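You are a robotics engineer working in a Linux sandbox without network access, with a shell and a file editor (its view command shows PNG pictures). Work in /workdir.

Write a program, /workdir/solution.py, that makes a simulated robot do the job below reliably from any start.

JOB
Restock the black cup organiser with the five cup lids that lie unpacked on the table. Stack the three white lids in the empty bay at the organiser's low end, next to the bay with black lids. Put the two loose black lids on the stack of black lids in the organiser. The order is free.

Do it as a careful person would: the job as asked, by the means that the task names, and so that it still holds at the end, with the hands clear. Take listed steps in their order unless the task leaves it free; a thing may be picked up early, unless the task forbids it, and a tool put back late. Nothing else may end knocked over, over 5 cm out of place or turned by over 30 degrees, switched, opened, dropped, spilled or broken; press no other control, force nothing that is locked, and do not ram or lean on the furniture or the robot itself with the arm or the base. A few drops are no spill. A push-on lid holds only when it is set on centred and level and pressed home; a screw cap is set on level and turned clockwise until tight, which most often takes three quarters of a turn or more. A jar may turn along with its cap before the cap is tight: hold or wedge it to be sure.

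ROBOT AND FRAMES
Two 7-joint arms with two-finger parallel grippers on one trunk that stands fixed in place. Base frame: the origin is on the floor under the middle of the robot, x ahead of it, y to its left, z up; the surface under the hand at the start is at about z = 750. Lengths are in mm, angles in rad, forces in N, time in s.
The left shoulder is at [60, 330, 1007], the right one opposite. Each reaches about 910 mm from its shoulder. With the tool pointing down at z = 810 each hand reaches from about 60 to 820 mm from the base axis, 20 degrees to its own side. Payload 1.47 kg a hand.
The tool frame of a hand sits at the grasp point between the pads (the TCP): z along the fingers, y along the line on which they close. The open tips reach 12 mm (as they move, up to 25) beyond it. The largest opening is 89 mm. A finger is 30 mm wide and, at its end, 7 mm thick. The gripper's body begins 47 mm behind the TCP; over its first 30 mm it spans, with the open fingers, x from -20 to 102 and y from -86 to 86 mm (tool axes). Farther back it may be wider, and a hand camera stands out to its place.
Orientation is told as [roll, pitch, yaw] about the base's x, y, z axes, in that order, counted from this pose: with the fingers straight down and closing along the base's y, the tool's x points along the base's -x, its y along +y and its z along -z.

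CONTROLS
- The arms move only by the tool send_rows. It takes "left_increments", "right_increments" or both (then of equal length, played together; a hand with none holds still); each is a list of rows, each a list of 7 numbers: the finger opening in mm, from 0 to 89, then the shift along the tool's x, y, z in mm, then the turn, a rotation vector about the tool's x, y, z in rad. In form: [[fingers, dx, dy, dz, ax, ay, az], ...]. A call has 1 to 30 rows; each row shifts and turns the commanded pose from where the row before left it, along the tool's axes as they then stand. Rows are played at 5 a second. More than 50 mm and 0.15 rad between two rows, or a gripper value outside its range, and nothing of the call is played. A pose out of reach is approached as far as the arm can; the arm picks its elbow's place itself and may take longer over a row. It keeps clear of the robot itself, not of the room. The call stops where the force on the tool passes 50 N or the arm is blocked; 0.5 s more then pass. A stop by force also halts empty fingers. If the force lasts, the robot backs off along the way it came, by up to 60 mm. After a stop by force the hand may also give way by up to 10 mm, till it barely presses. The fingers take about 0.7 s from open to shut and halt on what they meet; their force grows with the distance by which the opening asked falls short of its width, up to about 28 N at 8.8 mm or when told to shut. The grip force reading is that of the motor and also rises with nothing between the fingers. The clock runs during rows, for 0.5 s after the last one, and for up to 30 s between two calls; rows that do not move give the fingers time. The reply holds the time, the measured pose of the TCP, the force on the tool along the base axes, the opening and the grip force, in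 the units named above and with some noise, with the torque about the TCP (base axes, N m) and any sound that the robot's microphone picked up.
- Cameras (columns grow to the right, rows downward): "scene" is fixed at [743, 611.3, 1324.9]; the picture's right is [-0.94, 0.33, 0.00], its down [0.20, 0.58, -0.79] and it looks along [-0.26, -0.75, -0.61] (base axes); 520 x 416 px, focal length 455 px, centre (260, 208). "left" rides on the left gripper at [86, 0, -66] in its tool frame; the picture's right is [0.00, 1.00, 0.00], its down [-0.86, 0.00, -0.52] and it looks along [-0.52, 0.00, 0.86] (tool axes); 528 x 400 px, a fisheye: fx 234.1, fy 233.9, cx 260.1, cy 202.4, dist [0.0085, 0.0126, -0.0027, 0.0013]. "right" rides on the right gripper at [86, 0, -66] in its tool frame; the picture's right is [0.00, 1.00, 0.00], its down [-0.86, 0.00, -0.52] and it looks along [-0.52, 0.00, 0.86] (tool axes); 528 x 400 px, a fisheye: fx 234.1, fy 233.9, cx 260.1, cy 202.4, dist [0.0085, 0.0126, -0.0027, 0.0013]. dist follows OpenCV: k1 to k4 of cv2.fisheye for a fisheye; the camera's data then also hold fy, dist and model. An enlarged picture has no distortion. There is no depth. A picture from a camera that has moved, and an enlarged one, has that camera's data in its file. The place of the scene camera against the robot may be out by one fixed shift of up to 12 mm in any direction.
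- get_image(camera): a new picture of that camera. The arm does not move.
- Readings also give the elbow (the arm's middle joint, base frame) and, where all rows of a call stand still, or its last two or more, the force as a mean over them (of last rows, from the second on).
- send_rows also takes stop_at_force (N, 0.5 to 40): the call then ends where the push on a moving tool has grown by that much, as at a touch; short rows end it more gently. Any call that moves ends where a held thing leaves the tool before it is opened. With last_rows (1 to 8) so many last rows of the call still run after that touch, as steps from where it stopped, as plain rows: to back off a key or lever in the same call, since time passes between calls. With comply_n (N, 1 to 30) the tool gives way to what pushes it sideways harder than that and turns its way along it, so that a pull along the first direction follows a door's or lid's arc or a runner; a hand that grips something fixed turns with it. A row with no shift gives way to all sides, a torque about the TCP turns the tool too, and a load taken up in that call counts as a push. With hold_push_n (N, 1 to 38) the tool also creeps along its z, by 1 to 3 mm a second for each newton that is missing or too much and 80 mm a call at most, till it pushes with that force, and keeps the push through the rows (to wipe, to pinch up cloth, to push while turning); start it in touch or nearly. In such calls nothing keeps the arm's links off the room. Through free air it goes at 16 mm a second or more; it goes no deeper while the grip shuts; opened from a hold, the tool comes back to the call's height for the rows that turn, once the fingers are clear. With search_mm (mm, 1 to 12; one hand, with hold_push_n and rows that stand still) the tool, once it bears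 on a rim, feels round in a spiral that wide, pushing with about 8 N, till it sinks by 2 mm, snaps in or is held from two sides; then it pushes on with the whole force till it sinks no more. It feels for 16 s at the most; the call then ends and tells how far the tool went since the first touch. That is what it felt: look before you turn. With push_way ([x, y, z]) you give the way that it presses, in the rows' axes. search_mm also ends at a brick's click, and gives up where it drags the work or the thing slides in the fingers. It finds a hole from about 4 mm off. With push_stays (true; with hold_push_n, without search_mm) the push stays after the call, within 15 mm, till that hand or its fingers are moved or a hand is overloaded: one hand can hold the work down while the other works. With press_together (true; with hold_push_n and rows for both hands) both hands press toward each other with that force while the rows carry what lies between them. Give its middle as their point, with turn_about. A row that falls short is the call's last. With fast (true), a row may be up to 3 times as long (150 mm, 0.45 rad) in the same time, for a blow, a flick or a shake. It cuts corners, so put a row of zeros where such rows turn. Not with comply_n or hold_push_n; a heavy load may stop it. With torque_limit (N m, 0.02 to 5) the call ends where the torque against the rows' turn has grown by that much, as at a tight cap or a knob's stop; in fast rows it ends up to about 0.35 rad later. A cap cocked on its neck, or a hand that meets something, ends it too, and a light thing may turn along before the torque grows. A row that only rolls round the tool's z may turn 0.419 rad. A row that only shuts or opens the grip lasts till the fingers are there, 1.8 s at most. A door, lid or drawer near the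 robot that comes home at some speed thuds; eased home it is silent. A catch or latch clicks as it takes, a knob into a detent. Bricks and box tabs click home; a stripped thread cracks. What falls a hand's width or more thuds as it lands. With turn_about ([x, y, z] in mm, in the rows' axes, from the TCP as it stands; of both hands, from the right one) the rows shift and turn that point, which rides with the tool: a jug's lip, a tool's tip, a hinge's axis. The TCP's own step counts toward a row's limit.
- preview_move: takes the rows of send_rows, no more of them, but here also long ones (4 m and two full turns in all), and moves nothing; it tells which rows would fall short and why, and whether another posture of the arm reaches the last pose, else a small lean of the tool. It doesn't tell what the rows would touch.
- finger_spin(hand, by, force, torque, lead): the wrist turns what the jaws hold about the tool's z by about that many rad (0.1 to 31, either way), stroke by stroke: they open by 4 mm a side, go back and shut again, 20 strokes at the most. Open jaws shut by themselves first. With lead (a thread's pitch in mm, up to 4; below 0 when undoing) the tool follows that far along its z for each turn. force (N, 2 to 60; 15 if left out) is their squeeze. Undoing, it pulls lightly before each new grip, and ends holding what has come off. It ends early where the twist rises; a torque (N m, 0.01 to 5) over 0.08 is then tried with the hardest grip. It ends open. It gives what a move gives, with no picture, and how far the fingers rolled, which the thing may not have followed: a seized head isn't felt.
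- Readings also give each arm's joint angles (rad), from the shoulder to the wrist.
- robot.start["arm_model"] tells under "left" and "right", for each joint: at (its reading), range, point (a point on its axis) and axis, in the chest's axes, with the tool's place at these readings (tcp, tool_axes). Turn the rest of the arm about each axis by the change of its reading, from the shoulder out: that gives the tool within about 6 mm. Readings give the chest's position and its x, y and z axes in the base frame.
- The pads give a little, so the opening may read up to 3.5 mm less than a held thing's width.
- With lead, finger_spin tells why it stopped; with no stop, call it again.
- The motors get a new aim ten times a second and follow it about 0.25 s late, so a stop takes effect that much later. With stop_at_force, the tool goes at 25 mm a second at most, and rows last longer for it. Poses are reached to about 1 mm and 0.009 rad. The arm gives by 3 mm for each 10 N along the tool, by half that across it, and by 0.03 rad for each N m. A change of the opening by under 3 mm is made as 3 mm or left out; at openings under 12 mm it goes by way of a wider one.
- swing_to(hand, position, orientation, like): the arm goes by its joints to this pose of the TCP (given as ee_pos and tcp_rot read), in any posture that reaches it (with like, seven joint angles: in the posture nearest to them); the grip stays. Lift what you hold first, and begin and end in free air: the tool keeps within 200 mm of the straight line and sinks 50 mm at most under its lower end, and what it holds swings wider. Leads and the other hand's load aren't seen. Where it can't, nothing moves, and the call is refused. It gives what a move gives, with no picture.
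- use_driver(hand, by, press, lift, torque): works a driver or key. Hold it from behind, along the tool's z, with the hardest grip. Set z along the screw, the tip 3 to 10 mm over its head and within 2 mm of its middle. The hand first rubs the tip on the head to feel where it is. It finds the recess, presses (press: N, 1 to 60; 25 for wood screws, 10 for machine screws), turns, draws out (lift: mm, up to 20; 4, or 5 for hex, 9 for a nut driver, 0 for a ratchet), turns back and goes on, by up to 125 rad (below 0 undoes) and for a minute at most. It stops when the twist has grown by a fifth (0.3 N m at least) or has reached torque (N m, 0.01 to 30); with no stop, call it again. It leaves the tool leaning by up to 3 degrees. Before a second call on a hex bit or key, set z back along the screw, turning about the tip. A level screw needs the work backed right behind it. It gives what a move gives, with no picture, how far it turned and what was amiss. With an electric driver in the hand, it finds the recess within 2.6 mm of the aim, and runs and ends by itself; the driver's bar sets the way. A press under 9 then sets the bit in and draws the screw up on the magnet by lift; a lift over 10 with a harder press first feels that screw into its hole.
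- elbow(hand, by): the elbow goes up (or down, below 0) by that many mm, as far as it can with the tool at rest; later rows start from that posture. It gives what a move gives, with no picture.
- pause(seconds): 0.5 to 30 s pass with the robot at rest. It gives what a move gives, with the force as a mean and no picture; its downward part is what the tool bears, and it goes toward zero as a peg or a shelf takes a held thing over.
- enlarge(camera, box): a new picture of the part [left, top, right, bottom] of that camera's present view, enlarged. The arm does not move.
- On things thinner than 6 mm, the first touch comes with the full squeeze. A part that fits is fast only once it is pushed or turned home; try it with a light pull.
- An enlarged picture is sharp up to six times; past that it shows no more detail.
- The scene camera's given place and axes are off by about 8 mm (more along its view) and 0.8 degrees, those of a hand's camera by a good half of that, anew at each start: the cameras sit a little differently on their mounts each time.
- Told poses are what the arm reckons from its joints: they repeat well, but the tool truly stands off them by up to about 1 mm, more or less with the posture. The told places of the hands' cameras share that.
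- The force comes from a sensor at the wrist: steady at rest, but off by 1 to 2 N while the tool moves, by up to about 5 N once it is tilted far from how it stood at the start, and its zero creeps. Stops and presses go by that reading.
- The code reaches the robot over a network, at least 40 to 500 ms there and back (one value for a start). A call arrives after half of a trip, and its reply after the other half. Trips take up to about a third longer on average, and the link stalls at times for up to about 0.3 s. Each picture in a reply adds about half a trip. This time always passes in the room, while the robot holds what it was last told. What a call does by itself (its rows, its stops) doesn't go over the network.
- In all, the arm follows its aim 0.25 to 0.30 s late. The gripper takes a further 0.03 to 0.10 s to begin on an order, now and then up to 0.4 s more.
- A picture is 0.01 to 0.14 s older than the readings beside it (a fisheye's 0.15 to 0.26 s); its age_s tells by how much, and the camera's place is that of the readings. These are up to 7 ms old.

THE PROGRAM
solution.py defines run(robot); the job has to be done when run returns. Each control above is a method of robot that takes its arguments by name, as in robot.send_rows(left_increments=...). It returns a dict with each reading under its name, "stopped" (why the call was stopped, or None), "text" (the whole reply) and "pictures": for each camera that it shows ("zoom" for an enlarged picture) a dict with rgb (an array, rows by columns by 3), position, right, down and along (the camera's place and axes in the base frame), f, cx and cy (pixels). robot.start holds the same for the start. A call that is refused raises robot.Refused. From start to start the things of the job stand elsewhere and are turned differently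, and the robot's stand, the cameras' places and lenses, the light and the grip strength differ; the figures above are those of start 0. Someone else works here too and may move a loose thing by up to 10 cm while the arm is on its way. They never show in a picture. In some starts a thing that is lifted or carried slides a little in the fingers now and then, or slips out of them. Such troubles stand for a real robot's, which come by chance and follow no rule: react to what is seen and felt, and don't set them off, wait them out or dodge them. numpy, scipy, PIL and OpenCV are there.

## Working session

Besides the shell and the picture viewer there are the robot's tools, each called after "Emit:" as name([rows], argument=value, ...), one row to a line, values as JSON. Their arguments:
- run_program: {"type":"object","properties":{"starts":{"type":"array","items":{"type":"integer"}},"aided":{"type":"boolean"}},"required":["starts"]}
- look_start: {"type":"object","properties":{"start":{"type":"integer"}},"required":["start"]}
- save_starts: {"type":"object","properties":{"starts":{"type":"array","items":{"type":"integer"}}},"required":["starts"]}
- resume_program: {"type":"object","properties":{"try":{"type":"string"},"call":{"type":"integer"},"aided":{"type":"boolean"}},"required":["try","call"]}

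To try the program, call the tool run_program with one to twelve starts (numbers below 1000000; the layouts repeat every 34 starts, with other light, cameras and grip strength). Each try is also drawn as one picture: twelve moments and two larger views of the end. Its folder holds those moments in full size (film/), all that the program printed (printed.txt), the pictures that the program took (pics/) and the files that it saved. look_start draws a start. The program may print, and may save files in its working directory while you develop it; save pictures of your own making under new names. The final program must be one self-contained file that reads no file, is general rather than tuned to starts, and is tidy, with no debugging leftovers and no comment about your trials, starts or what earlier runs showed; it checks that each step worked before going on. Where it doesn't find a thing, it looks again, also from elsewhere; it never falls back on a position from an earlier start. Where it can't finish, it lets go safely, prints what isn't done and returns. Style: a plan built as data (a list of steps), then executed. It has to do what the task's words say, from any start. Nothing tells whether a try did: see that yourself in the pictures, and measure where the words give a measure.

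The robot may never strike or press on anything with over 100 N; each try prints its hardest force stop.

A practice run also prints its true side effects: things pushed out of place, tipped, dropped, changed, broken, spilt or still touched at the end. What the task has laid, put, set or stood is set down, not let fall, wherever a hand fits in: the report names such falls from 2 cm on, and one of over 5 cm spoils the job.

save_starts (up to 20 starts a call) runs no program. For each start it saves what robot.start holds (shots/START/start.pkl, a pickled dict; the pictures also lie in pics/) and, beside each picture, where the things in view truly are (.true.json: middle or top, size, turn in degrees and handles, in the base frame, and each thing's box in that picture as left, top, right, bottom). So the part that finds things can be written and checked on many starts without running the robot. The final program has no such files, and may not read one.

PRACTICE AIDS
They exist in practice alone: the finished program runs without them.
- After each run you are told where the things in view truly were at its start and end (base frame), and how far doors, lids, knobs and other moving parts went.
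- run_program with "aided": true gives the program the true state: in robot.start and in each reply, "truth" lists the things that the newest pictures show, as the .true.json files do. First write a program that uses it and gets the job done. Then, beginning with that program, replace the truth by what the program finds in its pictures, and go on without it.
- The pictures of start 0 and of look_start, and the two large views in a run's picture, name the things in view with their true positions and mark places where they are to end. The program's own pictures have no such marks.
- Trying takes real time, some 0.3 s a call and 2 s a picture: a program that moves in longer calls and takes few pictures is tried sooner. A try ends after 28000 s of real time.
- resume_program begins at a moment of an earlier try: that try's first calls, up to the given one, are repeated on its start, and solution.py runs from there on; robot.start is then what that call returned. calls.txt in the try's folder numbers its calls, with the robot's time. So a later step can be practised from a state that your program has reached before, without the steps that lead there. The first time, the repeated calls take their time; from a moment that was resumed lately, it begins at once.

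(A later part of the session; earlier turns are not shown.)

Emit:
run_program(starts=[36,37,40,41,45,52,56,58], aided=true)

```text
start 36: the program ran to its end; ended at 449 s after 250 calls; force stops 0; side effects: none; picture: runs/030_start36/film.png
truly, at the start (base frame, mm): cup lid middle [516.0, 266.0, 758.0], turned 71.0 degrees; front left organiser bay top [646.0, 113.0, 753.0], turned -90.0 degrees; cup lid middle [420.0, 100.0, 758.0], turned -90.0 degrees; cup lid middle [465.0, -62.0, 758.0], turned -102.0 degrees; cup lid middle [536.0, -203.0, 758.0], turned -75.0 degrees; cup lid middle [666.0, 365.0, 758.0], turned -97.0 degrees; cup lid middle [646.0, -13.0, 785.0], turned 30.0 degrees; cup lid middle [646.0, -13.0, 791.0], turned 120.0 degrees; plastic bag middle [430.0, 448.0, 765.0]; wooden tray middle [428.0, 436.0, 758.0], turned -89.0 degrees; paper cup middle [826.0, -13.0, 923.0], turned 112.0 degrees; paper cup middle [826.0, -13.0, 907.0], turned 157.0 degrees; paper cup middle [826.0, -13.0, 892.0], turned -157.0 degrees; cup organiser middle [735.0, 58.0, 818.0], turned -90.0 degrees; paper cup middle [826.0, 92.0, 907.0], turned 68.0 degrees; paper cup middle [826.0, 92.0, 892.0], turned 112.0 degrees
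truly, at the end (base frame, mm): cup lid middle [645.0, 122.0, 767.0], turned 68.0 degrees; front left organiser bay top [646.0, 113.0, 753.0], turned -90.0 degrees; cup lid middle [645.0, 122.0, 774.0], turned -106.0 degrees; cup lid middle [646.0, -14.0, 797.0], turned -78.0 degrees; front right organiser bay top [646.0, -13.0, 753.0], turned -90.0 degrees; cup lid middle [646.0, -14.0, 803.0], turned -99.0 degrees; cup lid middle [646.0, -14.0, 761.0], turned 30.0 degrees; cup lid middle [646.0, -14.0, 767.0], turned 120.0 degrees; cup lid middle [646.0, -14.0, 773.0], turned -150.0 degrees; cup lid middle [646.0, -14.0, 779.0], turned -60.0 degrees; cup lid middle [646.0, -14.0, 785.0], turned 30.0 degrees; cup lid middle [646.0, -14.0, 791.0], turned 120.0 degrees; plastic bag middle [430.0, 448.0, 765.0]; wooden tray middle [428.0, 436.0, 758.0], turned -89.0 degrees; paper cup middle [690.0, -820.0, 815.0], turned -70.0 degrees
All five lids are stacked.

start 37: the program ran to its end; ended at 426 s after 276 calls; force stops 0; side effects: none; picture: runs/030_start37/film.png
truly, at the start (base frame, mm): cup lid middle [560.0, 221.0, 758.0], turned -107.0 degrees; front left organiser bay top [696.0, 63.0, 753.0], turned -90.0 degrees; cup lid middle [401.0, 49.0, 758.0], turned -76.0 degrees; cup lid middle [393.0, -139.0, 758.0], turned 126.0 degrees; cup lid middle [576.0, -305.0, 758.0], turned 173.0 degrees; front right organiser bay top [695.0, -63.0, 753.0], turned -90.0 degrees; cup lid middle [719.0, 232.0, 758.0], turned -177.0 degrees; cup lid middle [696.0, -63.0, 785.0], turned 30.0 degrees; cup lid middle [696.0, -63.0, 791.0], turned 120.0 degrees; plastic bag middle [480.0, 398.0, 765.0]; wooden tray middle [478.0, 386.0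, 758.0], turned -90.0 degrees; paper cup middle [876.0, -63.0, 923.0], turned 112.0 degrees; cup organiser middle [785.0, 8.0, 818.0], turned -90.0 degrees; paper cup middle [876.0, 42.0, 907.0], turned 67.0 degrees; paper cup middle [876.0, 42.0, 892.0], turned 112.0 degrees
truly, at the end (base frame, mm): front left organiser bay top [696.0, 63.0, 753.0], turned -90.0 degrees; cup lid middle [696.0, 72.0, 768.0], turned -76.0 degrees; cup lid middle [696.0, 72.0, 774.0], turned 126.0 degrees; cup lid middle [698.0, -64.0, 797.0], turned 170.0 degrees; front right organiser bay top [695.0, -63.0, 753.0], turned -90.0 degrees; cup lid middle [698.0, -64.0, 803.0], turned 170.0 degrees; cup lid middle [698.0, -64.0, 761.0], turned 30.0 degrees; cup lid middle [698.0, -64.0, 767.0], turned 120.0 degrees; cup lid middle [698.0, -64.0, 773.0], turned -150.0 degrees; cup lid middle [698.0, -64.0, 779.0], turned -60.0 degrees; cup lid middle [698.0, -64.0, 785.0], turned 30.0 degrees; cup lid middle [698.0, -64.0, 791.0], turned 120.0 degrees; plastic bag middle [480.0, 398.0, 765.0]; wooden tray middle [478.0, 386.0, 758.0], turned -90.0 degrees
stack the white lids: the white lid has moved
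stack the white lids: the white lid is not where it was
All five lids are stacked.

start 40: the program ran to its end; ended at 449 s after 266 calls; force stops 0; side effects: none; picture: runs/030_start40/film.png
truly, at the start (base frame, mm): cup lid middle [487.0, 256.0, 758.0], turned -165.0 degrees; front left organiser bay top [696.0, 113.0, 753.0], turned -90.0 degrees; cup lid middle [420.0, 99.0, 758.0], turned -79.0 degrees; cup lid middle [426.0, -140.0, 758.0], turned -91.0 degrees; cup lid middle [577.0, -230.0, 758.0], turned 129.0 degrees; front right organiser bay top [695.0, -13.0, 753.0], turned -90.0 degrees; cup lid middle [695.0, 284.0, 758.0], turned -172.0 degrees; cup lid middle [696.0, -13.0, 785.0], turned 30.0 degrees; cup lid middle [696.0, -13.0, 791.0], turned 120.0 degrees; plastic bag middle [480.0, 448.0, 765.0]; wooden tray middle [478.0, 436.0, 758.0], turned -90.0 degrees
truly, at the end (base frame, mm): cup lid middle [697.0, 121.0, 767.0], turned -168.0 degrees; front left organiser bay top [696.0, 113.0, 753.0], turned -90.0 degrees; cup lid middle [697.0, 121.0, 773.0], turned -96.0 degrees; cup lid middle [698.0, -11.0, 798.0], turned 128.0 degrees; front right organiser bay top [695.0, -13.0, 753.0], turned -90.0 degrees; cup lid middle [698.0, -11.0, 804.0], turned -169.0 degrees; cup lid middle [698.0, -11.0, 761.0], turned 30.0 degrees; cup lid middle [698.0, -11.0, 767.0], turned 120.0 degrees; cup lid middle [698.0, -11.0, 773.0], turned -150.0 degrees; cup lid middle [698.0, -11.0, 779.0], turned -60.0 degrees; cup lid middle [698.0, -11.0, 785.0], turned 30.0 degrees; cup lid middle [698.0, -11.0, 791.0], turned 120.0 degrees; plastic bag middle [480.0, 448.0, 765.0]; wooden tray middle [478.0, 436.0, 758.0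], turned -90.0 degrees; sponge middle [385.0, -870.0, 766.0]
All five lids are stacked.

start 41: the program ran to its end; ended at 472 s after 308 calls; force stops 0; side effects: none; picture: runs/030_start41/film.png
truly, at the start (base frame, mm): cup lid middle [549.0, 186.0, 758.0], turned -66.0 degrees; front left organiser bay top [696.0, 113.0, 753.0], turned -90.0 degrees; cup lid middle [388.0, 153.0, 758.0], turned 21.0 degrees; cup lid middle [397.0, -96.0, 758.0], turned 58.0 degrees; cup lid middle [585.0, -171.0, 758.0], turned 178.0 degrees; front right organiser bay top [696.0, -13.0, 753.0], turned -90.0 degrees; cup lid middle [680.0, 280.0, 758.0], turned -90.0 degrees; cup lid middle [696.0, -13.0, 785.0], turned 30.0 degrees; cup lid middle [696.0, -13.0, 791.0], turned 120.0 degrees; plastic bag middle [480.0, 448.0, 765.0]; wooden tray middle [478.0, 436.0, 758.0], turned -89.0 degrees
truly, at the end (base frame, mm): front left organiser bay top [696.0, 113.0, 753.0], turned -90.0 degrees; cup lid middle [700.0, 124.0, 767.0], turned 24.0 degrees; cup lid middle [700.0, 124.0, 773.0], turned 96.0 degrees; cup lid middle [697.0, -12.0, 797.0], turned -178.0 degrees; front right organiser bay top [696.0, -13.0, 753.0], turned -90.0 degrees; cup lid middle [566.0, 255.0, 758.0], turned -90.0 degrees; cup lid middle [697.0, -12.0, 761.0], turned 29.0 degrees; cup lid middle [697.0, -12.0, 767.0], turned 119.0 degrees; cup lid middle [697.0, -12.0, 773.0], turned -151.0 degrees; cup lid middle [697.0, -12.0, 779.0], turned -61.0 degrees; cup lid middle [697.0, -12.0, 785.0], turned 29.0 degrees; cup lid middle [697.0, -12.0, 791.0], turned 119.0 degrees; plastic bag middle [480.0, 448.0, 765.0]; wooden tray middle [478.0, 436.0, 758.0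], turned -89.0 degrees; sponge middle [385.0, -870.0, 766.0]
stack the white lids: the left arm was stopped: stopped in row 3 (left hand): the held thing left the tool; the commanded pose is now the measured one
stack the black lids: the left arm was stopped: stopped in row 4 (left hand): the held thing left the tool; the commanded pose is now the measured one
stack the black lids: the left arm was stopped: stopped in row 4 (left hand): the held thing left the tool; the commanded pose is now the measured one
stack the black lids: no hand gets at the black lid at [728. -71.]
stack the black lids: no hand gets at the black lid at [728. -71.]
stack the black lids: no hand gets at the black lid at [728. -71.]
stack the black lids: no hand gets at the black lid at [728. -71.]
stack the black lids: no hand gets at the black lid at [728. -71.]
stack the black lids: no hand gets at the black lid at [728. -71.]
stack the black lids: no hand gets at the black lid at [728. -71.]
stack the black lids: no hand gets at the black lid at [728. -71.]
stack the black lids: no hand gets at the black lid at [728. -71.]
stack the black lids: no hand gets at the black lid at [728. -71.]
stack the black lids: no hand gets at the black lid at [728. -71.]
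stack the black lids: no hand gets at the black lid at [728. -71.]
stack the black lids: no hand gets at the black lid at [728. -71.]
stack the black lids: no hand gets at the black lid at [728. -71.]
stack the black lids: no hand gets at the black lid at [728. -71.]
stack the black lids: no hand gets at the black lid at [728. -71.]
stack the black lids: no hand gets at the black lid at [728. -71.]
stack the black lids: no hand gets at the black lid at [728. -71.]
stack the black lids: no hand gets at the black lid at [728. -71.]
stack the black lids: no hand gets at the black lid at [728. -71.]
stack the black lids: no hand gets at the black lid at [728. -71.]
stack the black lids: no hand gets at the black lid at [728. -71.]
stack the black lids: no hand gets at the black lid at [728. -71.]
Not done: stack the black lids

start 45: the program ran to its end; ended at 511 s after 272 calls; force stops 0; side effects: none; picture: runs/030_start45/film.png
truly, at the start (base frame, mm): cup lid middle [563.0, 80.0, 758.0], turned -16.0 degrees; front left organiser bay top [696.0, 63.0, 753.0], turned -90.0 degrees; cup lid middle [349.0, 26.0, 758.0], turned -111.0 degrees; cup lid middle [398.0, -111.0, 758.0], turned 24.0 degrees; cup lid middle [534.0, -327.0, 758.0], turned -88.0 degrees; front right organiser bay top [695.0, -63.0, 753.0], turned -90.0 degrees; cup lid middle [680.0, 230.0, 758.0], turned -90.0 degrees; cup lid middle [696.0, -63.0, 785.0], turned 30.0 degrees; cup lid middle [696.0, -63.0, 791.0], turned 120.0 degrees; plastic bag middle [480.0, 398.0, 765.0]; wooden tray middle [478.0, 386.0, 758.0], turned -90.0 degrees; paper cup middle [876.0, 42.0, 907.0], turned 67.0 degrees; paper cup middle [876.0, 42.0, 892.0], turned 112.0 degrees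; paper cup middle [876.0, 42.0, 876.0], turned 157.0 degrees; paper cup middle [876.0, 42.0, 860.0], turned -158.0 degrees; cup organiser middle [785.0, 8.0, 818.0], turned -90.0 degrees
truly, at the end (base frame, mm): cup lid middle [699.0, 72.0, 761.0], turned -17.0 degrees; front left organiser bay top [696.0, 63.0, 753.0], turned -90.0 degrees; cup lid middle [700.0, 72.0, 767.0], turned -108.0 degrees; cup lid middle [700.0, 72.0, 773.0], turned 26.0 degrees; cup lid middle [697.0, -63.0, 797.0], turned -89.0 degrees; front right organiser bay top [695.0, -63.0, 753.0], turned -90.0 degrees; cup lid middle [697.0, -63.0, 804.0], turned 150.0 degrees; cup lid middle [697.0, -63.0, 761.0], turned 30.0 degrees; cup lid middle [697.0, -63.0, 767.0], turned 120.0 degrees; cup lid middle [697.0, -63.0, 773.0], turned -150.0 degrees; cup lid middle [697.0, -63.0, 779.0], turned -60.0 degrees; cup lid middle [697.0, -63.0, 785.0], turned 30.0 degrees; cup lid middle [697.0, -63.0, 791.0], turned 118.0 degrees; plastic bag middle [480.0, 398.0, 765.0]; wooden tray middle [478.0, 386.0, 758.0], turned -90.0 degrees
stack the black lids: the black lid has moved
stack the black lids: the black lid is not where it was
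All five lids are stacked.

start 52: the program ran to its end; ended at 480 s after 276 calls; force stops 0; side effects: none; picture: runs/030_start52/film.png
truly, at the start (base frame, mm): cup lid middle [569.0, 177.0, 758.0], turned 82.0 degrees; front left organiser bay top [696.0, 63.0, 753.0], turned -90.0 degrees; cup lid middle [470.0, 50.0, 758.0], turned -90.0 degrees; cup lid middle [451.0, -84.0, 758.0], turned -48.0 degrees; cup lid middle [601.0, -224.0, 758.0], turned 8.0 degrees; front right organiser bay top [695.0, -63.0, 753.0], turned -90.0 degrees; cup lid middle [741.0, 321.0, 758.0], turned -29.0 degrees; cup lid middle [696.0, -63.0, 785.0], turned 30.0 degrees; cup lid middle [696.0, -63.0, 791.0], turned 120.0 degrees; plastic bag middle [480.0, 398.0, 765.0]; wooden tray middle [478.0, 386.0, 758.0], turned -90.0 degrees; paper cup middle [876.0, 42.0, 907.0], turned 67.0 degrees; paper cup middle [876.0, 42.0, 892.0], turned 112.0 degrees; cup organiser middle [785.0, 8.0, 818.0], turned -90.0 degrees; paper cup middle [876.0, -63.0, 923.0], turned 112.0 degrees; paper cup middle [876.0, -63.0, 907.0], turned 157.0 degrees
truly, at the end (base frame, mm): cup lid middle [699.0, 72.0, 767.0], turned 88.0 degrees; front left organiser bay top [696.0, 63.0, 753.0], turned -90.0 degrees; cup lid middle [699.0, 72.0, 761.0], turned -90.0 degrees; cup lid middle [699.0, 72.0, 773.0], turned -48.0 degrees; cup lid middle [698.0, -63.0, 797.0], turned 8.0 degrees; front right organiser bay top [695.0, -63.0, 753.0], turned -90.0 degrees; cup lid middle [698.0, -63.0, 803.0], turned -40.0 degrees; cup lid middle [698.0, -63.0, 761.0], turned 30.0 degrees; cup lid middle [698.0, -63.0, 767.0], turned 120.0 degrees; cup lid middle [698.0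, -63.0, 773.0], turned -150.0 degrees; cup lid middle [698.0, -63.0, 779.0], turned -60.0 degrees; cup lid middle [698.0, -63.0, 785.0], turned 30.0 degrees; cup lid middle [698.0, -63.0, 791.0], turned 120.0 degrees; plastic bag middle [480.0, 398.0, 765.0]; wooden tray middle [478.0, 386.0, 758.0], turned -90.0 degrees
All five lids are stacked.

start 56: the program ran to its end; ended at 417 s after 264 calls; force stops 0; side effects: none; picture: runs/030_start56/film.png
truly, at the start (base frame, mm): cup lid middle [539.0, 235.0, 758.0], turned -178.0 degrees; front left organiser bay top [696.0, 63.0, 753.0], turned -90.0 degrees; cup lid middle [385.0, 56.0, 758.0], turned -9.0 degrees; cup lid middle [412.0, -123.0, 758.0], turned 27.0 degrees; cup lid middle [591.0, -272.0, 758.0], turned -71.0 degrees; cup lid middle [735.0, 233.0, 758.0], turned -20.0 degrees; cup lid middle [696.0, -63.0, 785.0], turned 30.0 degrees; cup lid middle [696.0, -63.0, 791.0], turned 120.0 degrees; plastic bag middle [480.0, 398.0, 765.0]; wooden tray middle [478.0, 386.0, 758.0], turned -90.0 degrees; paper cup middle [876.0, -63.0, 923.0], turned 112.0 degrees; paper cup middle [876.0, -63.0, 907.0], turned 157.0 degrees; paper cup middle [876.0, -63.0, 892.0], turned -158.0 degrees; cup organiser middle [785.0, 8.0, 818.0], turned -90.0 degrees; paper cup middle [876.0, 42.0, 907.0], turned 67.0 degrees; paper cup middle [876.0, 42.0, 892.0], turned 112.0 degrees
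truly, at the end (base frame, mm): front left organiser bay top [696.0, 63.0, 753.0], turned -90.0 degrees; cup lid middle [696.0, 70.0, 768.0], turned -9.0 degrees; cup lid middle [696.0, 70.0, 774.0], turned 32.0 degrees; cup lid middle [697.0, -63.0, 797.0], turned -79.0 degrees; front right organiser bay top [695.0, -63.0, 753.0], turned -90.0 degrees; cup lid middle [697.0, -63.0, 803.0], turned -34.0 degrees; cup lid middle [697.0, -63.0, 761.0], turned 30.0 degrees; cup lid middle [697.0, -63.0, 767.0], turned 120.0 degrees; cup lid middle [697.0, -63.0, 773.0], turned -150.0 degrees; cup lid middle [697.0, -63.0, 779.0], turned -60.0 degrees; cup lid middle [697.0, -63.0, 785.0], turned 30.0 degrees; cup lid middle [697.0, -63.0, 791.0], turned 120.0 degrees; plastic bag middle [480.0, 398.0, 765.0]; wooden tray middle [478.0, 386.0, 758.0], turned -90.0 degrees
All five lids are stacked.

start 58: the program ran to its end; ended at 492 s after 268 calls; force stops 0; side effects: none; picture: runs/030_start58/film.png
truly, at the start (base frame, mm): cup lid middle [509.0, 167.0, 758.0], turned 173.0 degrees; front left organiser bay top [696.0, 63.0, 753.0], turned -90.0 degrees; cup lid middle [398.0, 48.0, 758.0], turned -171.0 degrees; cup lid middle [386.0, -134.0, 758.0], turned 74.0 degrees; cup lid middle [506.0, -281.0, 758.0], turned 87.0 degrees; front right organiser bay top [695.0, -63.0, 753.0], turned -90.0 degrees; cup lid middle [705.0, 250.0, 758.0], turned 166.0 degrees; cup lid middle [696.0, -63.0, 785.0], turned 30.0 degrees; cup lid middle [696.0, -63.0, 791.0], turned 120.0 degrees; plastic bag middle [480.0, 398.0, 765.0]; wooden tray middle [478.0, 386.0, 758.0], turned -90.0 degrees; paper cup middle [876.0, 42.0, 907.0],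 turned 67.0 degrees; cup organiser middle [785.0, 8.0, 818.0], turned -90.0 degrees; paper cup middle [876.0, -63.0, 923.0], turned 112.0 degrees
truly, at the end (base frame, mm): front left organiser bay top [696.0, 63.0, 753.0], turned -90.0 degrees; cup lid middle [697.0, 71.0, 767.0], turned -167.0 degrees; cup lid middle [697.0, 71.0, 773.0], turned 77.0 degrees; cup lid middle [698.0, -63.0, 798.0], turned 87.0 degrees; front right organiser bay top [695.0, -63.0, 753.0], turned -90.0 degrees; cup lid middle [698.0, -63.0, 804.0], turned 153.0 degrees; cup lid middle [698.0, -63.0, 761.0], turned 29.0 degrees; cup lid middle [698.0, -63.0, 767.0], turned 119.0 degrees; cup lid middle [698.0, -63.0, 773.0], turned -151.0 degrees; cup lid middle [698.0, -63.0, 779.0], turned -61.0 degrees; cup lid middle [698.0, -63.0, 785.0], turned 29.0 degrees; cup lid middle [698.0, -63.0, 791.0], turned 119.0 degrees; plastic bag middle [480.0, 398.0, 765.0]; wooden tray middle [478.0, 386.0, 758.0], turned -90.0 degrees
All five lids are stacked.
```

```bash
cd /workdir; ls; ls dev; wc -l dev/p1.py dev/p2.py; cat dev/build.sh
```

```text
dev
pics
runs
shots
solution.py
start0
base.py
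build.sh
cam.py
h.py
hole_mounts.pkl
known.py
lg.sh
m1.png
m2.png
model.py
mont.py
motion.py
mounts.pkl
p1.py
p1_c4.py
p1_old.py
p2.py
p2_c4.py
p2_old.py
pp.sh
search.py
sheet.py
shim.py
sol.py
summ.py
t1.py
t10.py
t11.py
t12.py
t13.py
t14.py
t15.py
t16.py
t17.py
t18.py
t19.py
t2.py
t20.py
t21.py
t22.py
t23.py
t3.py
t4.py
t5.py
t6.py
t7.py
t8.py
t9.py
true_mounts.pkl
vis.py
x1.py
x2.py
x3.py
x4.py
  442 dev/p1.py
  645 dev/p2.py
 1087 total
#!/bin/bash
cd /workdir/dev; cat p1.py p2.py > sol.py; cat sol.py "$@" > ../solution.py; python -m py_compile ../solution.py && wc -l ../solution.py; rm -rf ../__pycache__
```

```bash
cd /workdir; cat dev/p1.py
```

```text
"""Restock the cup organiser: three white lids into the empty bay, two black lids onto the black stack.

All measuring is done with the hand cameras. Lengths are in mm, angles in rad, forces in N.
"""
from dataclasses import dataclass, replace

import cv2
import numpy as np
from scipy.ndimage import gaussian_filter1d, maximum_filter
from scipy.optimize import least_squares
from scipy.spatial.transform import Rotation

WANTED = {"white": 3, "black": 2}

# The table and the lids. Heights on a lid count from its foot.
TABLE = 750.0
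LID_RADIUS, LID_HEIGHT = 47.5, 17.0
LID_RINGS = np.array([[47.0, 0.0], [47.0, 4.5], [39.6, 16.0]])  # radius and height of what forms the outline
CROWN_RING = {"white": (40.0, 16.3), "black": (38.6, 17.1)}  # where the rounded top edge turns bright
LID_FACE = 15.7  # the sunken top, with the sip hole
SIP_HOLE_RADIUS = 29.8
NEST_PITCH = 6.0
ASKEW_HEIGHT = 1.6  # a lid that is felt so much too high on its stack is askew,
ASKEW_TILT = {"white": 0.08, "black": 0.2}  # and so is one seen at this tilt; glare blurs that of the black ones

# The organiser, in its own frame: x inward from the middle of its low front face, y to the left.
BAY_FLOOR, WALL_TOP = 753.0, 802.0
BAYS = {"white": (56.0, 63.0), "black": (56.0, -71.0)}  # where the stacks stand
NOTCHES = {"white": (0.0, 62.5, 784.0), "black": (0.0, -62.5, 784.0)}  # the bottoms of the cuts in the front wall
RIM = np.array([  # the top edge of the outer walls, with the two notches in the front
    [150, 127, 870], [0, 127, 802], [0, 93, 802], [0, 85.5, 784], [0, 39.5, 784], [0, 32, 802],
    [0, -32, 802], [0, -39.5, 784], [0, -85.5, 784], [0, -93, 802], [0, -127, 802], [150, -127, 870]])
BLOCKS = np.array([  # x from, x to, y from, y to, top at x = 0, slope of the top
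    [0, 4, -127, 127, 802, 0], [108, 112, -127, 127, 828, 0], [0, 186, -19, -13, 789, 0.355],
    [0, 186, 123, 127, 802, 0.452], [0, 186, -127, -123, 802, 0.452], [186, 290, -127, 127, 886, 0],
    [186, 290, -118, 118, 995, 0]])  # the last is the room that the cups take

# The hand. Its "tip" is the point midway between the fingertips.
TIP = 14.0  # beyond the TCP
WRIST_BACK, WRIST_OUT, ARM_LENGTH = 260.8, 76.0, 643.0  # the wrist from the tip, and from the shoulder at most
SHUT_REACH = 11.0  # how far shut fingers reach beyond the tip
FINGER_HALF_WIDTH = 15.0
OPEN, LOOSE, GRIP, SHUT = 89.0, 86.0, 80.0, 0.0
FINGER_EDGES = [  # half width, stand-off from the pad, height above the tip
    [(15, 0, 0), (15, 7, 0), (15, 7, 38)],
    [(9, 14, 5), (9, 14, 39), (8, 20, 47.6), (8, 25, 52.4), (8, 30, 59.4), (8, 35, 63), (8, 43, 80), (8, 43, 100)]]
BODY_BOXES = [  # x from, x to, half width, height from, height to
    (-20, 20, 50, 61, 91), (60, 108, 30, 70, 130), (-40, 40, 55, 91, 240), (-57, 0, 40, 101, 200)]

# Heights of the tip.
LOOKOUT_Z, CRUISE_Z, HOVER_Z, CARRY_Z = 1000.0, 850.0, 835.0, 800.0
LOOKOUTS = [(670, 260), (420, 130)]  # for the left hand; the right one mirrors them
MORE_LOOKOUTS = [(540, 30), (520, 400), (330, 280), (740, 330)]
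PARKING = (480, 520)

DOWN = np.diag([-1.0, 1.0, -1.0])
FIXED = 1e-4  # the slack of a value that a fit is to leave as it is


# ---------------------------------------------------------------- geometry

def turn(vector):
    return Rotation.from_rotvec(vector).as_matrix()


def tipped(tilt):
    """The rotation that tips the vertical toward the horizontal vector `tilt`, by its length."""
    return turn([-tilt[1], tilt[0], 0.0])


def length(vectors):
    return np.linalg.norm(vectors, axis=-1)


def unit(vectors):
    return vectors / length(vectors)[..., None]


def heading(angle):
    return np.stack([np.cos(angle), np.sin(angle)], -1)


def compass(count):
    return heading(np.arange(count) * 2 * np.pi / count)


def grid(*axes):
    return np.stack(np.meshgrid(*axes, indexing="ij"), -1)


def at_height(places, z):
    xy = np.asarray(places, float)[..., :2]
    return np.concatenate([xy, np.broadcast_to(z, xy.shape[:-1])[..., None]], -1)


def along_path(corners, spacing):
    """Points and tangents at about that spacing along a broken line."""
    corners = np.asarray(corners, float)
    points, tangents = [], []
    for start, leg in zip(corners, np.diff(corners, axis=0)):
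        count = max(1, round(length(leg) / spacing))
        points.append(start + np.outer((np.arange(count) + 0.5) / count, leg))
        tangents.append(np.tile(unit(leg), (count, 1)))
    return np.concatenate(points), np.concatenate(tangents)


@dataclass
class Lid:
    colour: str
    foot: np.ndarray
    tilt: tuple = (0.0, 0.0)
    match: float = 0.0  # how well it fitted the pictures, from 0 to 1

    def up(self):
        return tipped(self.tilt)[:, 2]


class Organiser:
    def __init__(self, place):
        self.place = np.array(place, float)  # x, y, yaw
        self.origin, self.axes = at_height(self.place, 0.0), turn([0.0, 0.0, self.place[2]])

    def to_base(self, points):
        return self.origin + np.asarray(points, float) @ self.axes.T

    def to_local(self, points):
        return (points - self.origin) @ self.axes

    def covers(self, point):
        x, y, _ = self.to_local(point)
        return 0 < x < 290 and abs(y) < 127

    def in_front(self, point):
        """The point, drawn back to where a hand is free to travel and turn."""
        x, y, z = self.to_local(point)
        return self.to_base([x, y, z] if x < -80 else [-80.0, np.clip(y, -190, 190), z])

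    def clearance(self, points):
        x, y, z = self.to_local(points).T[..., None]
        near, far, right, left, top, slope = BLOCKS.T
        beside = np.maximum.reduce([near - x, x - far, right - y, y - left])
        above = (z - top - slope * np.clip(x, near, far)) / np.hypot(1, slope)
        return np.where((beside > 0) & (above > 0), np.hypot(beside, above), np.maximum(beside, above)).min()


# ---------------------------------------------------------------- pictures

class View:
    """A picture of a hand's fisheye camera, with the hand itself masked out."""

    def __init__(self, picture, tcp, tool, opening, mount):
        self.picture = picture
        red, green, blue = np.moveaxis(cv2.GaussianBlur(picture["rgb"].astype(np.float32), (0, 0), 0.6), -1, 0)
        self.tones = np.dstack([(red + green + blue) / 3, 1.2 * (blue - (red + green) / 2), 0.8 * (red - green)])
        u, _, v = np.linalg.svd(np.array([picture[axis] for axis in ("right", "down", "along")], float))
        self.told_axes = u @ v
        self.remount(mount)
        rows, columns = np.indices(red.shape)
        in_lens = np.hypot(columns - picture["cx"], rows - picture["cy"]) < 1.08 * picture["f"]
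        self.clear = (in_lens & (rows > 2) & (rows < picture["cy"] + 0.56 * picture["f"])).astype(np.uint8)
        for side in (-1, 1):
            pad = grid([-18, 18], side * (opening / 2 + np.array([-2, 15])), [-30, 17])
            link = grid([-18, 18], side * np.array([opening / 2 - 8, 88]), [-80, -24])
            for part in (pad, link):
                self.hide(tcp + part.reshape(-1, 3) @ tool.T)
        self.bright = np.percentile(self.tones[..., 0][self.clear > 0], 90)

    def remount(self, mount):
        """Correct the camera's told place by a small turn and shift in its own axes."""
        self.origin = np.array(self.picture["position"], float) + mount[3:] @ self.told_axes
        self.axes = turn(mount[:3]).T @ self.told_axes

    def local(self, points):
        return (points - self.origin) @ self.axes.T

    def project(self, points):
        lens, local = self.picture, self.local(points)
        radius = length(local[..., :2]) + 1e-9
        angle = np.arctan2(radius, local[..., 2])
        scale = angle * np.polyval([*lens["dist"][::-1], 1.0], angle ** 2) / radius
        return local[..., :2] * scale[..., None] * [lens["f"], lens["fy"]] + [lens["cx"], lens["cy"]]

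    def hide(self, points):
        cv2.fillConvexPoly(self.clear, cv2.convexHull(self.project(points).astype(np.int32)), 0)

    def sample(self, points):
        """The tones (brightness first) at a two-dimensional array of points, and which of them are in sight."""
        pixels = self.project(points).astype(np.float32)
        return (cv2.remap(self.tones, pixels, None, cv2.INTER_LINEAR),
                cv2.remap(self.clear, pixels, None, cv2.INTER_NEAREST) > 0)


@dataclass
class Curve:
    """An edge expected in a view; it runs anticlockwise as seen from above."""
    view: View
    points: np.ndarray
    tangents: np.ndarray
    sign: int = 0  # 1: brighter outside, -1: brighter inside, 0: any change of tone
    used: object = True  # which of the points count


@dataclass
class Fit:
    values: np.ndarray
    seen: float  # share of the curves that is in sight
    match: float  # share of that which lies on edges of the picture


def find_edges(curve, reach):
    """Search across a curve for edges; gives their points and normals (camera axes), weights and visibility."""
    view, points = curve.view, curve.points
    normals = unit(np.cross(points - view.origin, curve.tangents))
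    pixel = length(points - view.origin) / view.picture["f"]
    across = np.linspace(-1, 1, 41)
    steps = across * (reach + 1.5 * pixel)[:, None]
    lines = points[:, None] + steps[..., None] * normals[:, None]
    tones, seen = zip(*(view.sample(lines + shift * curve.tangents[:, None]) for shift in (-1.6, -0.8, 0, 0.8, 1.6)))
    seen = np.all(seen, (0, 2)) & curve.used
    spacing = steps[:, 1] - steps[:, 0]
    slope = np.gradient(gaussian_filter1d(np.mean(tones, 0), 1.0, axis=1), axis=1) * (pixel / spacing)[:, None, None]
    strength = np.maximum(curve.sign * slope[..., 0], 0) if curve.sign else length(slope)
    peaks = np.zeros(strength.shape, bool)
    peaks[:, 1:-1] = (strength[:, 1:-1] >= strength[:, :-2]) & (strength[:, 1:-1] > strength[:, 2:])
    row, best = np.arange(len(points)), (peaks * strength * np.exp(-(1.3 * across) ** 2)).argmax(1).clip(1, 39)
    before, top, after = (strength[row, best + k] for k in (-1, 0, 1))
    offset = steps[row, best] + spacing * np.clip(0.5 * (after - before) / (2 * top - before - after + 1e-6), -0.5, 0.5)
    weight = seen * peaks[row, best] * top ** 2 / (top ** 2 + 1.5 ** 2)
    return view.local(points + offset[:, None] * normals), normals @ view.axes.T, weight, seen, pixel


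def fit_edges(curves, start, slack, reaches):
    """Move the values from `start`, by about `slack` at most, until curves(values) lie on the pictures' edges."""
    values = start = np.array(start, float)
    slack = np.array(slack, float)
    for reach in reaches:
        expected = curves(values)
        found, normals, weight, seen, pixel = map(np.concatenate, zip(*(find_edges(c, reach) for c in expected)))

        def misses(trial):
            points = np.concatenate([c.view.local(c.points) for c in curves(trial)])
            return ((points - found) * normals).sum(1) / pixel

        tolerance = np.maximum(0.5, 0.25 * reach / pixel)
        for _ in range(4):
            miss = misses(values)
            jacobian = np.stack([(misses(values + nudge) - miss) * 1e3 for nudge in np.diag(slack) * 1e-3], 1)
            weighted = jacobian.T * weight / (1 + (miss / tolerance) ** 2)
            values = values - slack * np.linalg.solve(weighted @ jacobian + np.eye(len(start)),
                                                      weighted @ miss + (values - start) / slack)
    used = sum(np.broadcast_to(c.used, len(c.points)).sum() for c in expected)
    return Fit(values, seen.sum() / used, (weight * (np.abs(misses(values)) < 1.0)).sum() / max(seen.sum(), 1))


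# ---------------------------------------------------------------- finding lids

AROUND = compass(90)
ALONG = at_height(AROUND[:, ::-1] * [-1, 1], 0.0)


def silhouette(eye, feet, directions):
    """The outline of level lids as seen from `eye`, on the plane of their feet."""
    height = eye[2] - feet[..., 2:]
    spread = height / (height - LID_RINGS[:, 1])
    centres = eye[:2] + (feet[..., None, :2] - eye[:2]) * spread[..., None]
    radii = LID_RINGS[:, 0] * spread
    ring = (centres @ directions.T + radii[..., None]).argmax(-2)
    return np.take_along_axis(centres, ring[..., None], -2) + np.take_along_axis(radii, ring, -1)[..., None] * directions


def lid_curves(view, place, colour, where):
    """The edges that show of a lid at `place` (foot and tilt) on the "table", in the "air" or in a "bay"."""
    foot, axes = place[:3], tipped(place[3:])
    radius, height = CROWN_RING[colour]
    crown = Curve(view, foot + at_height(radius * AROUND, height) @ axes.T, ALONG @ axes.T, -1)
    if where == "bay":
        return [crown]
    eye = (view.origin - foot) @ axes
    facing = AROUND @ unit(eye)[:2]
    outline = Curve(view, foot + at_height(silhouette(eye, np.zeros(3), AROUND), 0.0) @ axes.T, crown.tangents)
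    if where == "table" and colour == "white":  # its near foot fades into the table
        outline.used = facing < 0.35
    return [outline, replace(crown, used=facing > 0.1)]


def fit_lid(views, lid, where, slack, reaches=(4, 2.5, 1.5)):
    """Fit a lid to the views; `slack` tells how unsure its place, its height and its tilt are."""
    def curves(place):
        return [curve for view in views for curve in lid_curves(view, place, lid.colour, where)]
    fit = fit_edges(curves, [*lid.foot, *lid.tilt], np.array(slack)[[0, 0, 1, 2, 2]], reaches)
    return Lid(lid.colour, fit.values[:3], fit.values[3:], fit.match * min(1.0, fit.seen / 0.8))


def lid_candidates(view):
    """Places on the table under the camera where edges run as the outline of a lid would."""
    span, margin, fine, pitch = max(view.origin[2] - TABLE, 160.0), 90.0, 1.5, 3.0
    corner = view.origin[:2] - span - margin
    tones, seen = view.sample(at_height(corner + grid(*[np.arange(0, 2 * (span + margin), fine)] * 2), TABLE))
    seen = cv2.erode(seen.astype(np.uint8), np.ones((5, 5), np.uint8))
    dx, dy = np.gradient(cv2.GaussianBlur(tones, (0, 0), 0.8), axis=(0, 1))
    xx, yy, xy = (cv2.GaussianBlur((a * b).sum(-1), (0, 0), 1.0) for a, b in ((dx, dx), (dy, dy), (dx, dy)))
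    flow = (xx - yy + 2j * xy) / (xx + yy + 1.0) * seen
    offsets, directions = grid(*[np.arange(-span, span, pitch)] * 2), compass(32)
    feet = at_height(view.origin[:2] + offsets, TABLE)
    cells = np.rint((silhouette(view.origin, feet, directions) - corner) / fine).astype(int).clip(0, len(seen) - 1)
    i, j = cells[..., 0], cells[..., 1]
    score = (flow[i, j] * (directions @ [1, -1j]) ** 2).real.sum(-1) / np.maximum(seen[i, j].sum(-1), 24)
    return feet[(score == maximum_filter(score, int(60 / pitch))) & (score > 0.5) & (length(offsets) < span)]


def wall_tone(view, foot):
    """The brightness of a lid's side wall against the bright parts of the picture; its top may glare."""
    near = AROUND[np.argsort(AROUND @ (view.origin - foot)[:2])[-40:]]
    return np.median(view.sample(foot + at_height(43.0 * near, 9.0)[None])[0][..., 0]) / view.bright


def sip_hole(view, foot):
    """The middle of the dark hole in a white lid, or None if it doesn't show."""
    offsets = grid(*[np.arange(-42, 42, 0.5)] * 2)
    points = foot + at_height(offsets, LID_FACE)
    tones, seen = view.sample(points)
    tone, top = tones[..., 0], length(offsets) < 36
    smooth = np.where(top, cv2.GaussianBlur(tone, (0, 0), 3), np.inf)
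    darkest, white = np.unravel_index(smooth.argmin(), smooth.shape), np.median(tone[top])
    if not seen[top].all() or smooth[darkest] > 0.6 * white:
        return None
    weight = np.maximum(0.8 * white - tone, 0) * (length(offsets - offsets[darkest]) < 9)
    hole = (points * weight[..., None]).sum((0, 1)) / weight.sum()
    return hole if abs(length(hole[:2] - foot[:2]) - SIP_HOLE_RADIUS) < 4 else None


def sight_lids(view):
    """The lids that lie on the table under the camera."""
    lids = []
    for foot in lid_candidates(view):
        colour = "white" if wall_tone(view, foot) > 0.3 else "black"
        ray = (foot - view.origin) / (foot - view.origin)[2]  # a camera not yet measured misjudges the height
        lid = max((fit_lid([view], Lid(colour, foot + rise * ray), "table", (10, 8, FIXED)) for rise in (0, -12, 12)),
                  key=lambda lid: lid.match)
        if lid.match > 0.45 and (colour == "black" or sip_hole(view, lid.foot) is not None):
            lids.append(lid)
    return lids


def fit_mount(views):
    """Remount the views so that the white lids' sip holes agree; gives the mount and the misses in pixels."""
    holes, sightings = [], []
    for view in views:
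        for lid in sight_lids(view):
            if lid.colour == "white":
                hole = sip_hole(view, lid.foot)
                if all(length(hole[:2] - known) > 30 for known in holes):
                    holes.append(hole[:2])
                sightings.append((view, length(hole[:2] - holes).argmin(), unit(view.local(hole))))
    slack = np.array([0.008] * 3 + [5.0] * 3)

    def misses(values):
        for view in views:
            view.remount(values[:6])
        places = at_height(values[6:].reshape(-1, 2), TABLE + LID_FACE)
        return np.array([(unit(view.local(places[k])) - ray) * view.picture["f"] for view, k, ray in sightings])

    values = np.r_[np.zeros(6), np.ravel(holes)]
    for loss in ("soft_l1", "cauchy"):
        values = least_squares(lambda v: np.r_[misses(v).ravel() / 0.3, v[:6] / slack], values, loss=loss).x
    return values[:6], length(misses(values).reshape(-1, 3))


def top_in_bay(views, organiser, colour):
    """The best fit of a lid that lies about level in the bay of that colour."""
    guesses = [Lid(colour, organiser.to_base([BAYS[colour][0], BAYS[colour][1] + y, z]))
               for y in (-27, -18, -9, 0, 10) for z in np.arange(BAY_FLOOR, WALL_TOP, 12)]
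    return best_fit(views, [(lid, "bay") for lid in guesses], lambda lid: organiser.to_local(lid.foot)[0] > 46)


def lid_on_wall(views, organiser, colour):
    """The best fit of a lid that lies on the front wall of that bay or in its notch, or leans on it."""
    poses = [(x, WALL_TOP, 0.0) for x in (5, 17, 29, 41)] + [(45, 769, 0.35), (45, 777, 0.2)]
    for side in (-1, 1):
        for tilt in np.arange(0.5, 1.25, 0.14):
            x = (WALL_TOP - TABLE) / np.tan(tilt) - LID_RADIUS * np.cos(tilt)
            poses.append((side * x, TABLE + LID_RADIUS * np.sin(tilt), side * tilt))
    guesses = [(Lid(colour, organiser.to_base([x, BAYS[colour][1] + y, z]), tilt * organiser.axes[:2, 0]),
                "air" if tilt < 0 else "bay") for x, z, tilt in poses for y in range(-24, 25, 12)]

    def on_wall(lid):
        highest = lid.foot[2] + LID_RADIUS * np.sin(length(lid.tilt))
        return organiser.to_local(lid.foot)[0] < 50 and highest > NOTCHES[colour][2] - 6
    return best_fit(views, guesses, on_wall)


def best_fit(views, guesses, allowed):
    fits = [fit_lid(views, fit_lid(views, lid, where, (8, 10, 0.15), (8, 4, 2)), where, (6, 8, 0.1))
            for lid, where in guesses]
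    return max(filter(allowed, fits), key=lambda lid: lid.match, default=guesses[0][0])


# ---------------------------------------------------------------- finding the organiser

RIM_POINTS, RIM_TANGENTS = along_path(RIM, 4.0)


def fit_organiser(views, organiser, reaches=(6, 3, 1.5)):
    def curves(place):
        trial = Organiser(place)
        return [Curve(view, trial.to_base(RIM_POINTS), RIM_TANGENTS @ trial.axes.T, 1) for view in views]
    return fit_edges(curves, organiser.place, [10, 10, 0.05], reaches)


def fit_view_by_view(views, organiser):
    """The mean of the fits to the single views; a camera not yet measured makes these differ."""
    fits = [fit_organiser([view], organiser, (12, 8, 5, 3, 2)) for view in views]
    seen = np.array([fit.seen + 1e-6 for fit in fits])
    weights = seen * [fit.match + 1e-6 for fit in fits]
    return Fit(np.average([fit.values for fit in fits], 0, weights ** 2), seen.mean(), weights.sum() / seen.sum())


def search_organiser(views):
    """Slide the rim over the table; try the places where it is much darker just inside it than just outside."""
    cell, yaws = 4.0, np.arange(-0.6, 0.61, 0.05)
    plane = grid(np.arange(250, 950, cell), np.arange(-500, 500, cell))
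    probes = [(np.array([0, y, 802]), np.array([1, 0, 0])) for y in (-110, -80, -40, -15, 15, 40, 80, 110)]
    probes += [(np.array([x, 127 * side, 802 + 0.45 * x]), np.array([0, -side, 0]))
               for x in (15, 55, 95, 135) for side in (-1, 1)]
    darkness = {}
    for z in {point[2] for point, _ in probes}:
        samples = [(view.bright, *view.sample(at_height(plane, z))) for view in views]
        total = sum(seen * np.log(0.15 / np.clip(tones[..., 0] / bright, 0.03, 0.4)) for bright, tones, seen in samples)
        darkness[z] = total / np.maximum(sum(seen for *_, seen in samples), 1)

    def darkness_at(point, yaw):
        return np.roll(darkness[point[2]], -np.rint((turn([0, 0, yaw]) @ point)[:2] / cell).astype(int), (0, 1))

    def contrast(yaw):
        steps = [darkness_at(point + 8 * inward, yaw) - darkness_at(point - 8 * inward, yaw) for point, inward in probes]
        return cv2.GaussianBlur(sum(steps), (0, 0), 1.5)

    scores = np.array([contrast(yaw) for yaw in yaws])
    peaks = np.argwhere(scores == maximum_filter(scores, (9, 5, 5)))
    peaks = sorted(peaks, key=lambda peak: -scores[tuple(peak)])[:24]
    return max((fit_view_by_view(views, Organiser([*plane[i, j], yaws[k]])) for k, i, j in peaks),
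               key=lambda fit: fit.seen * fit.match)
```

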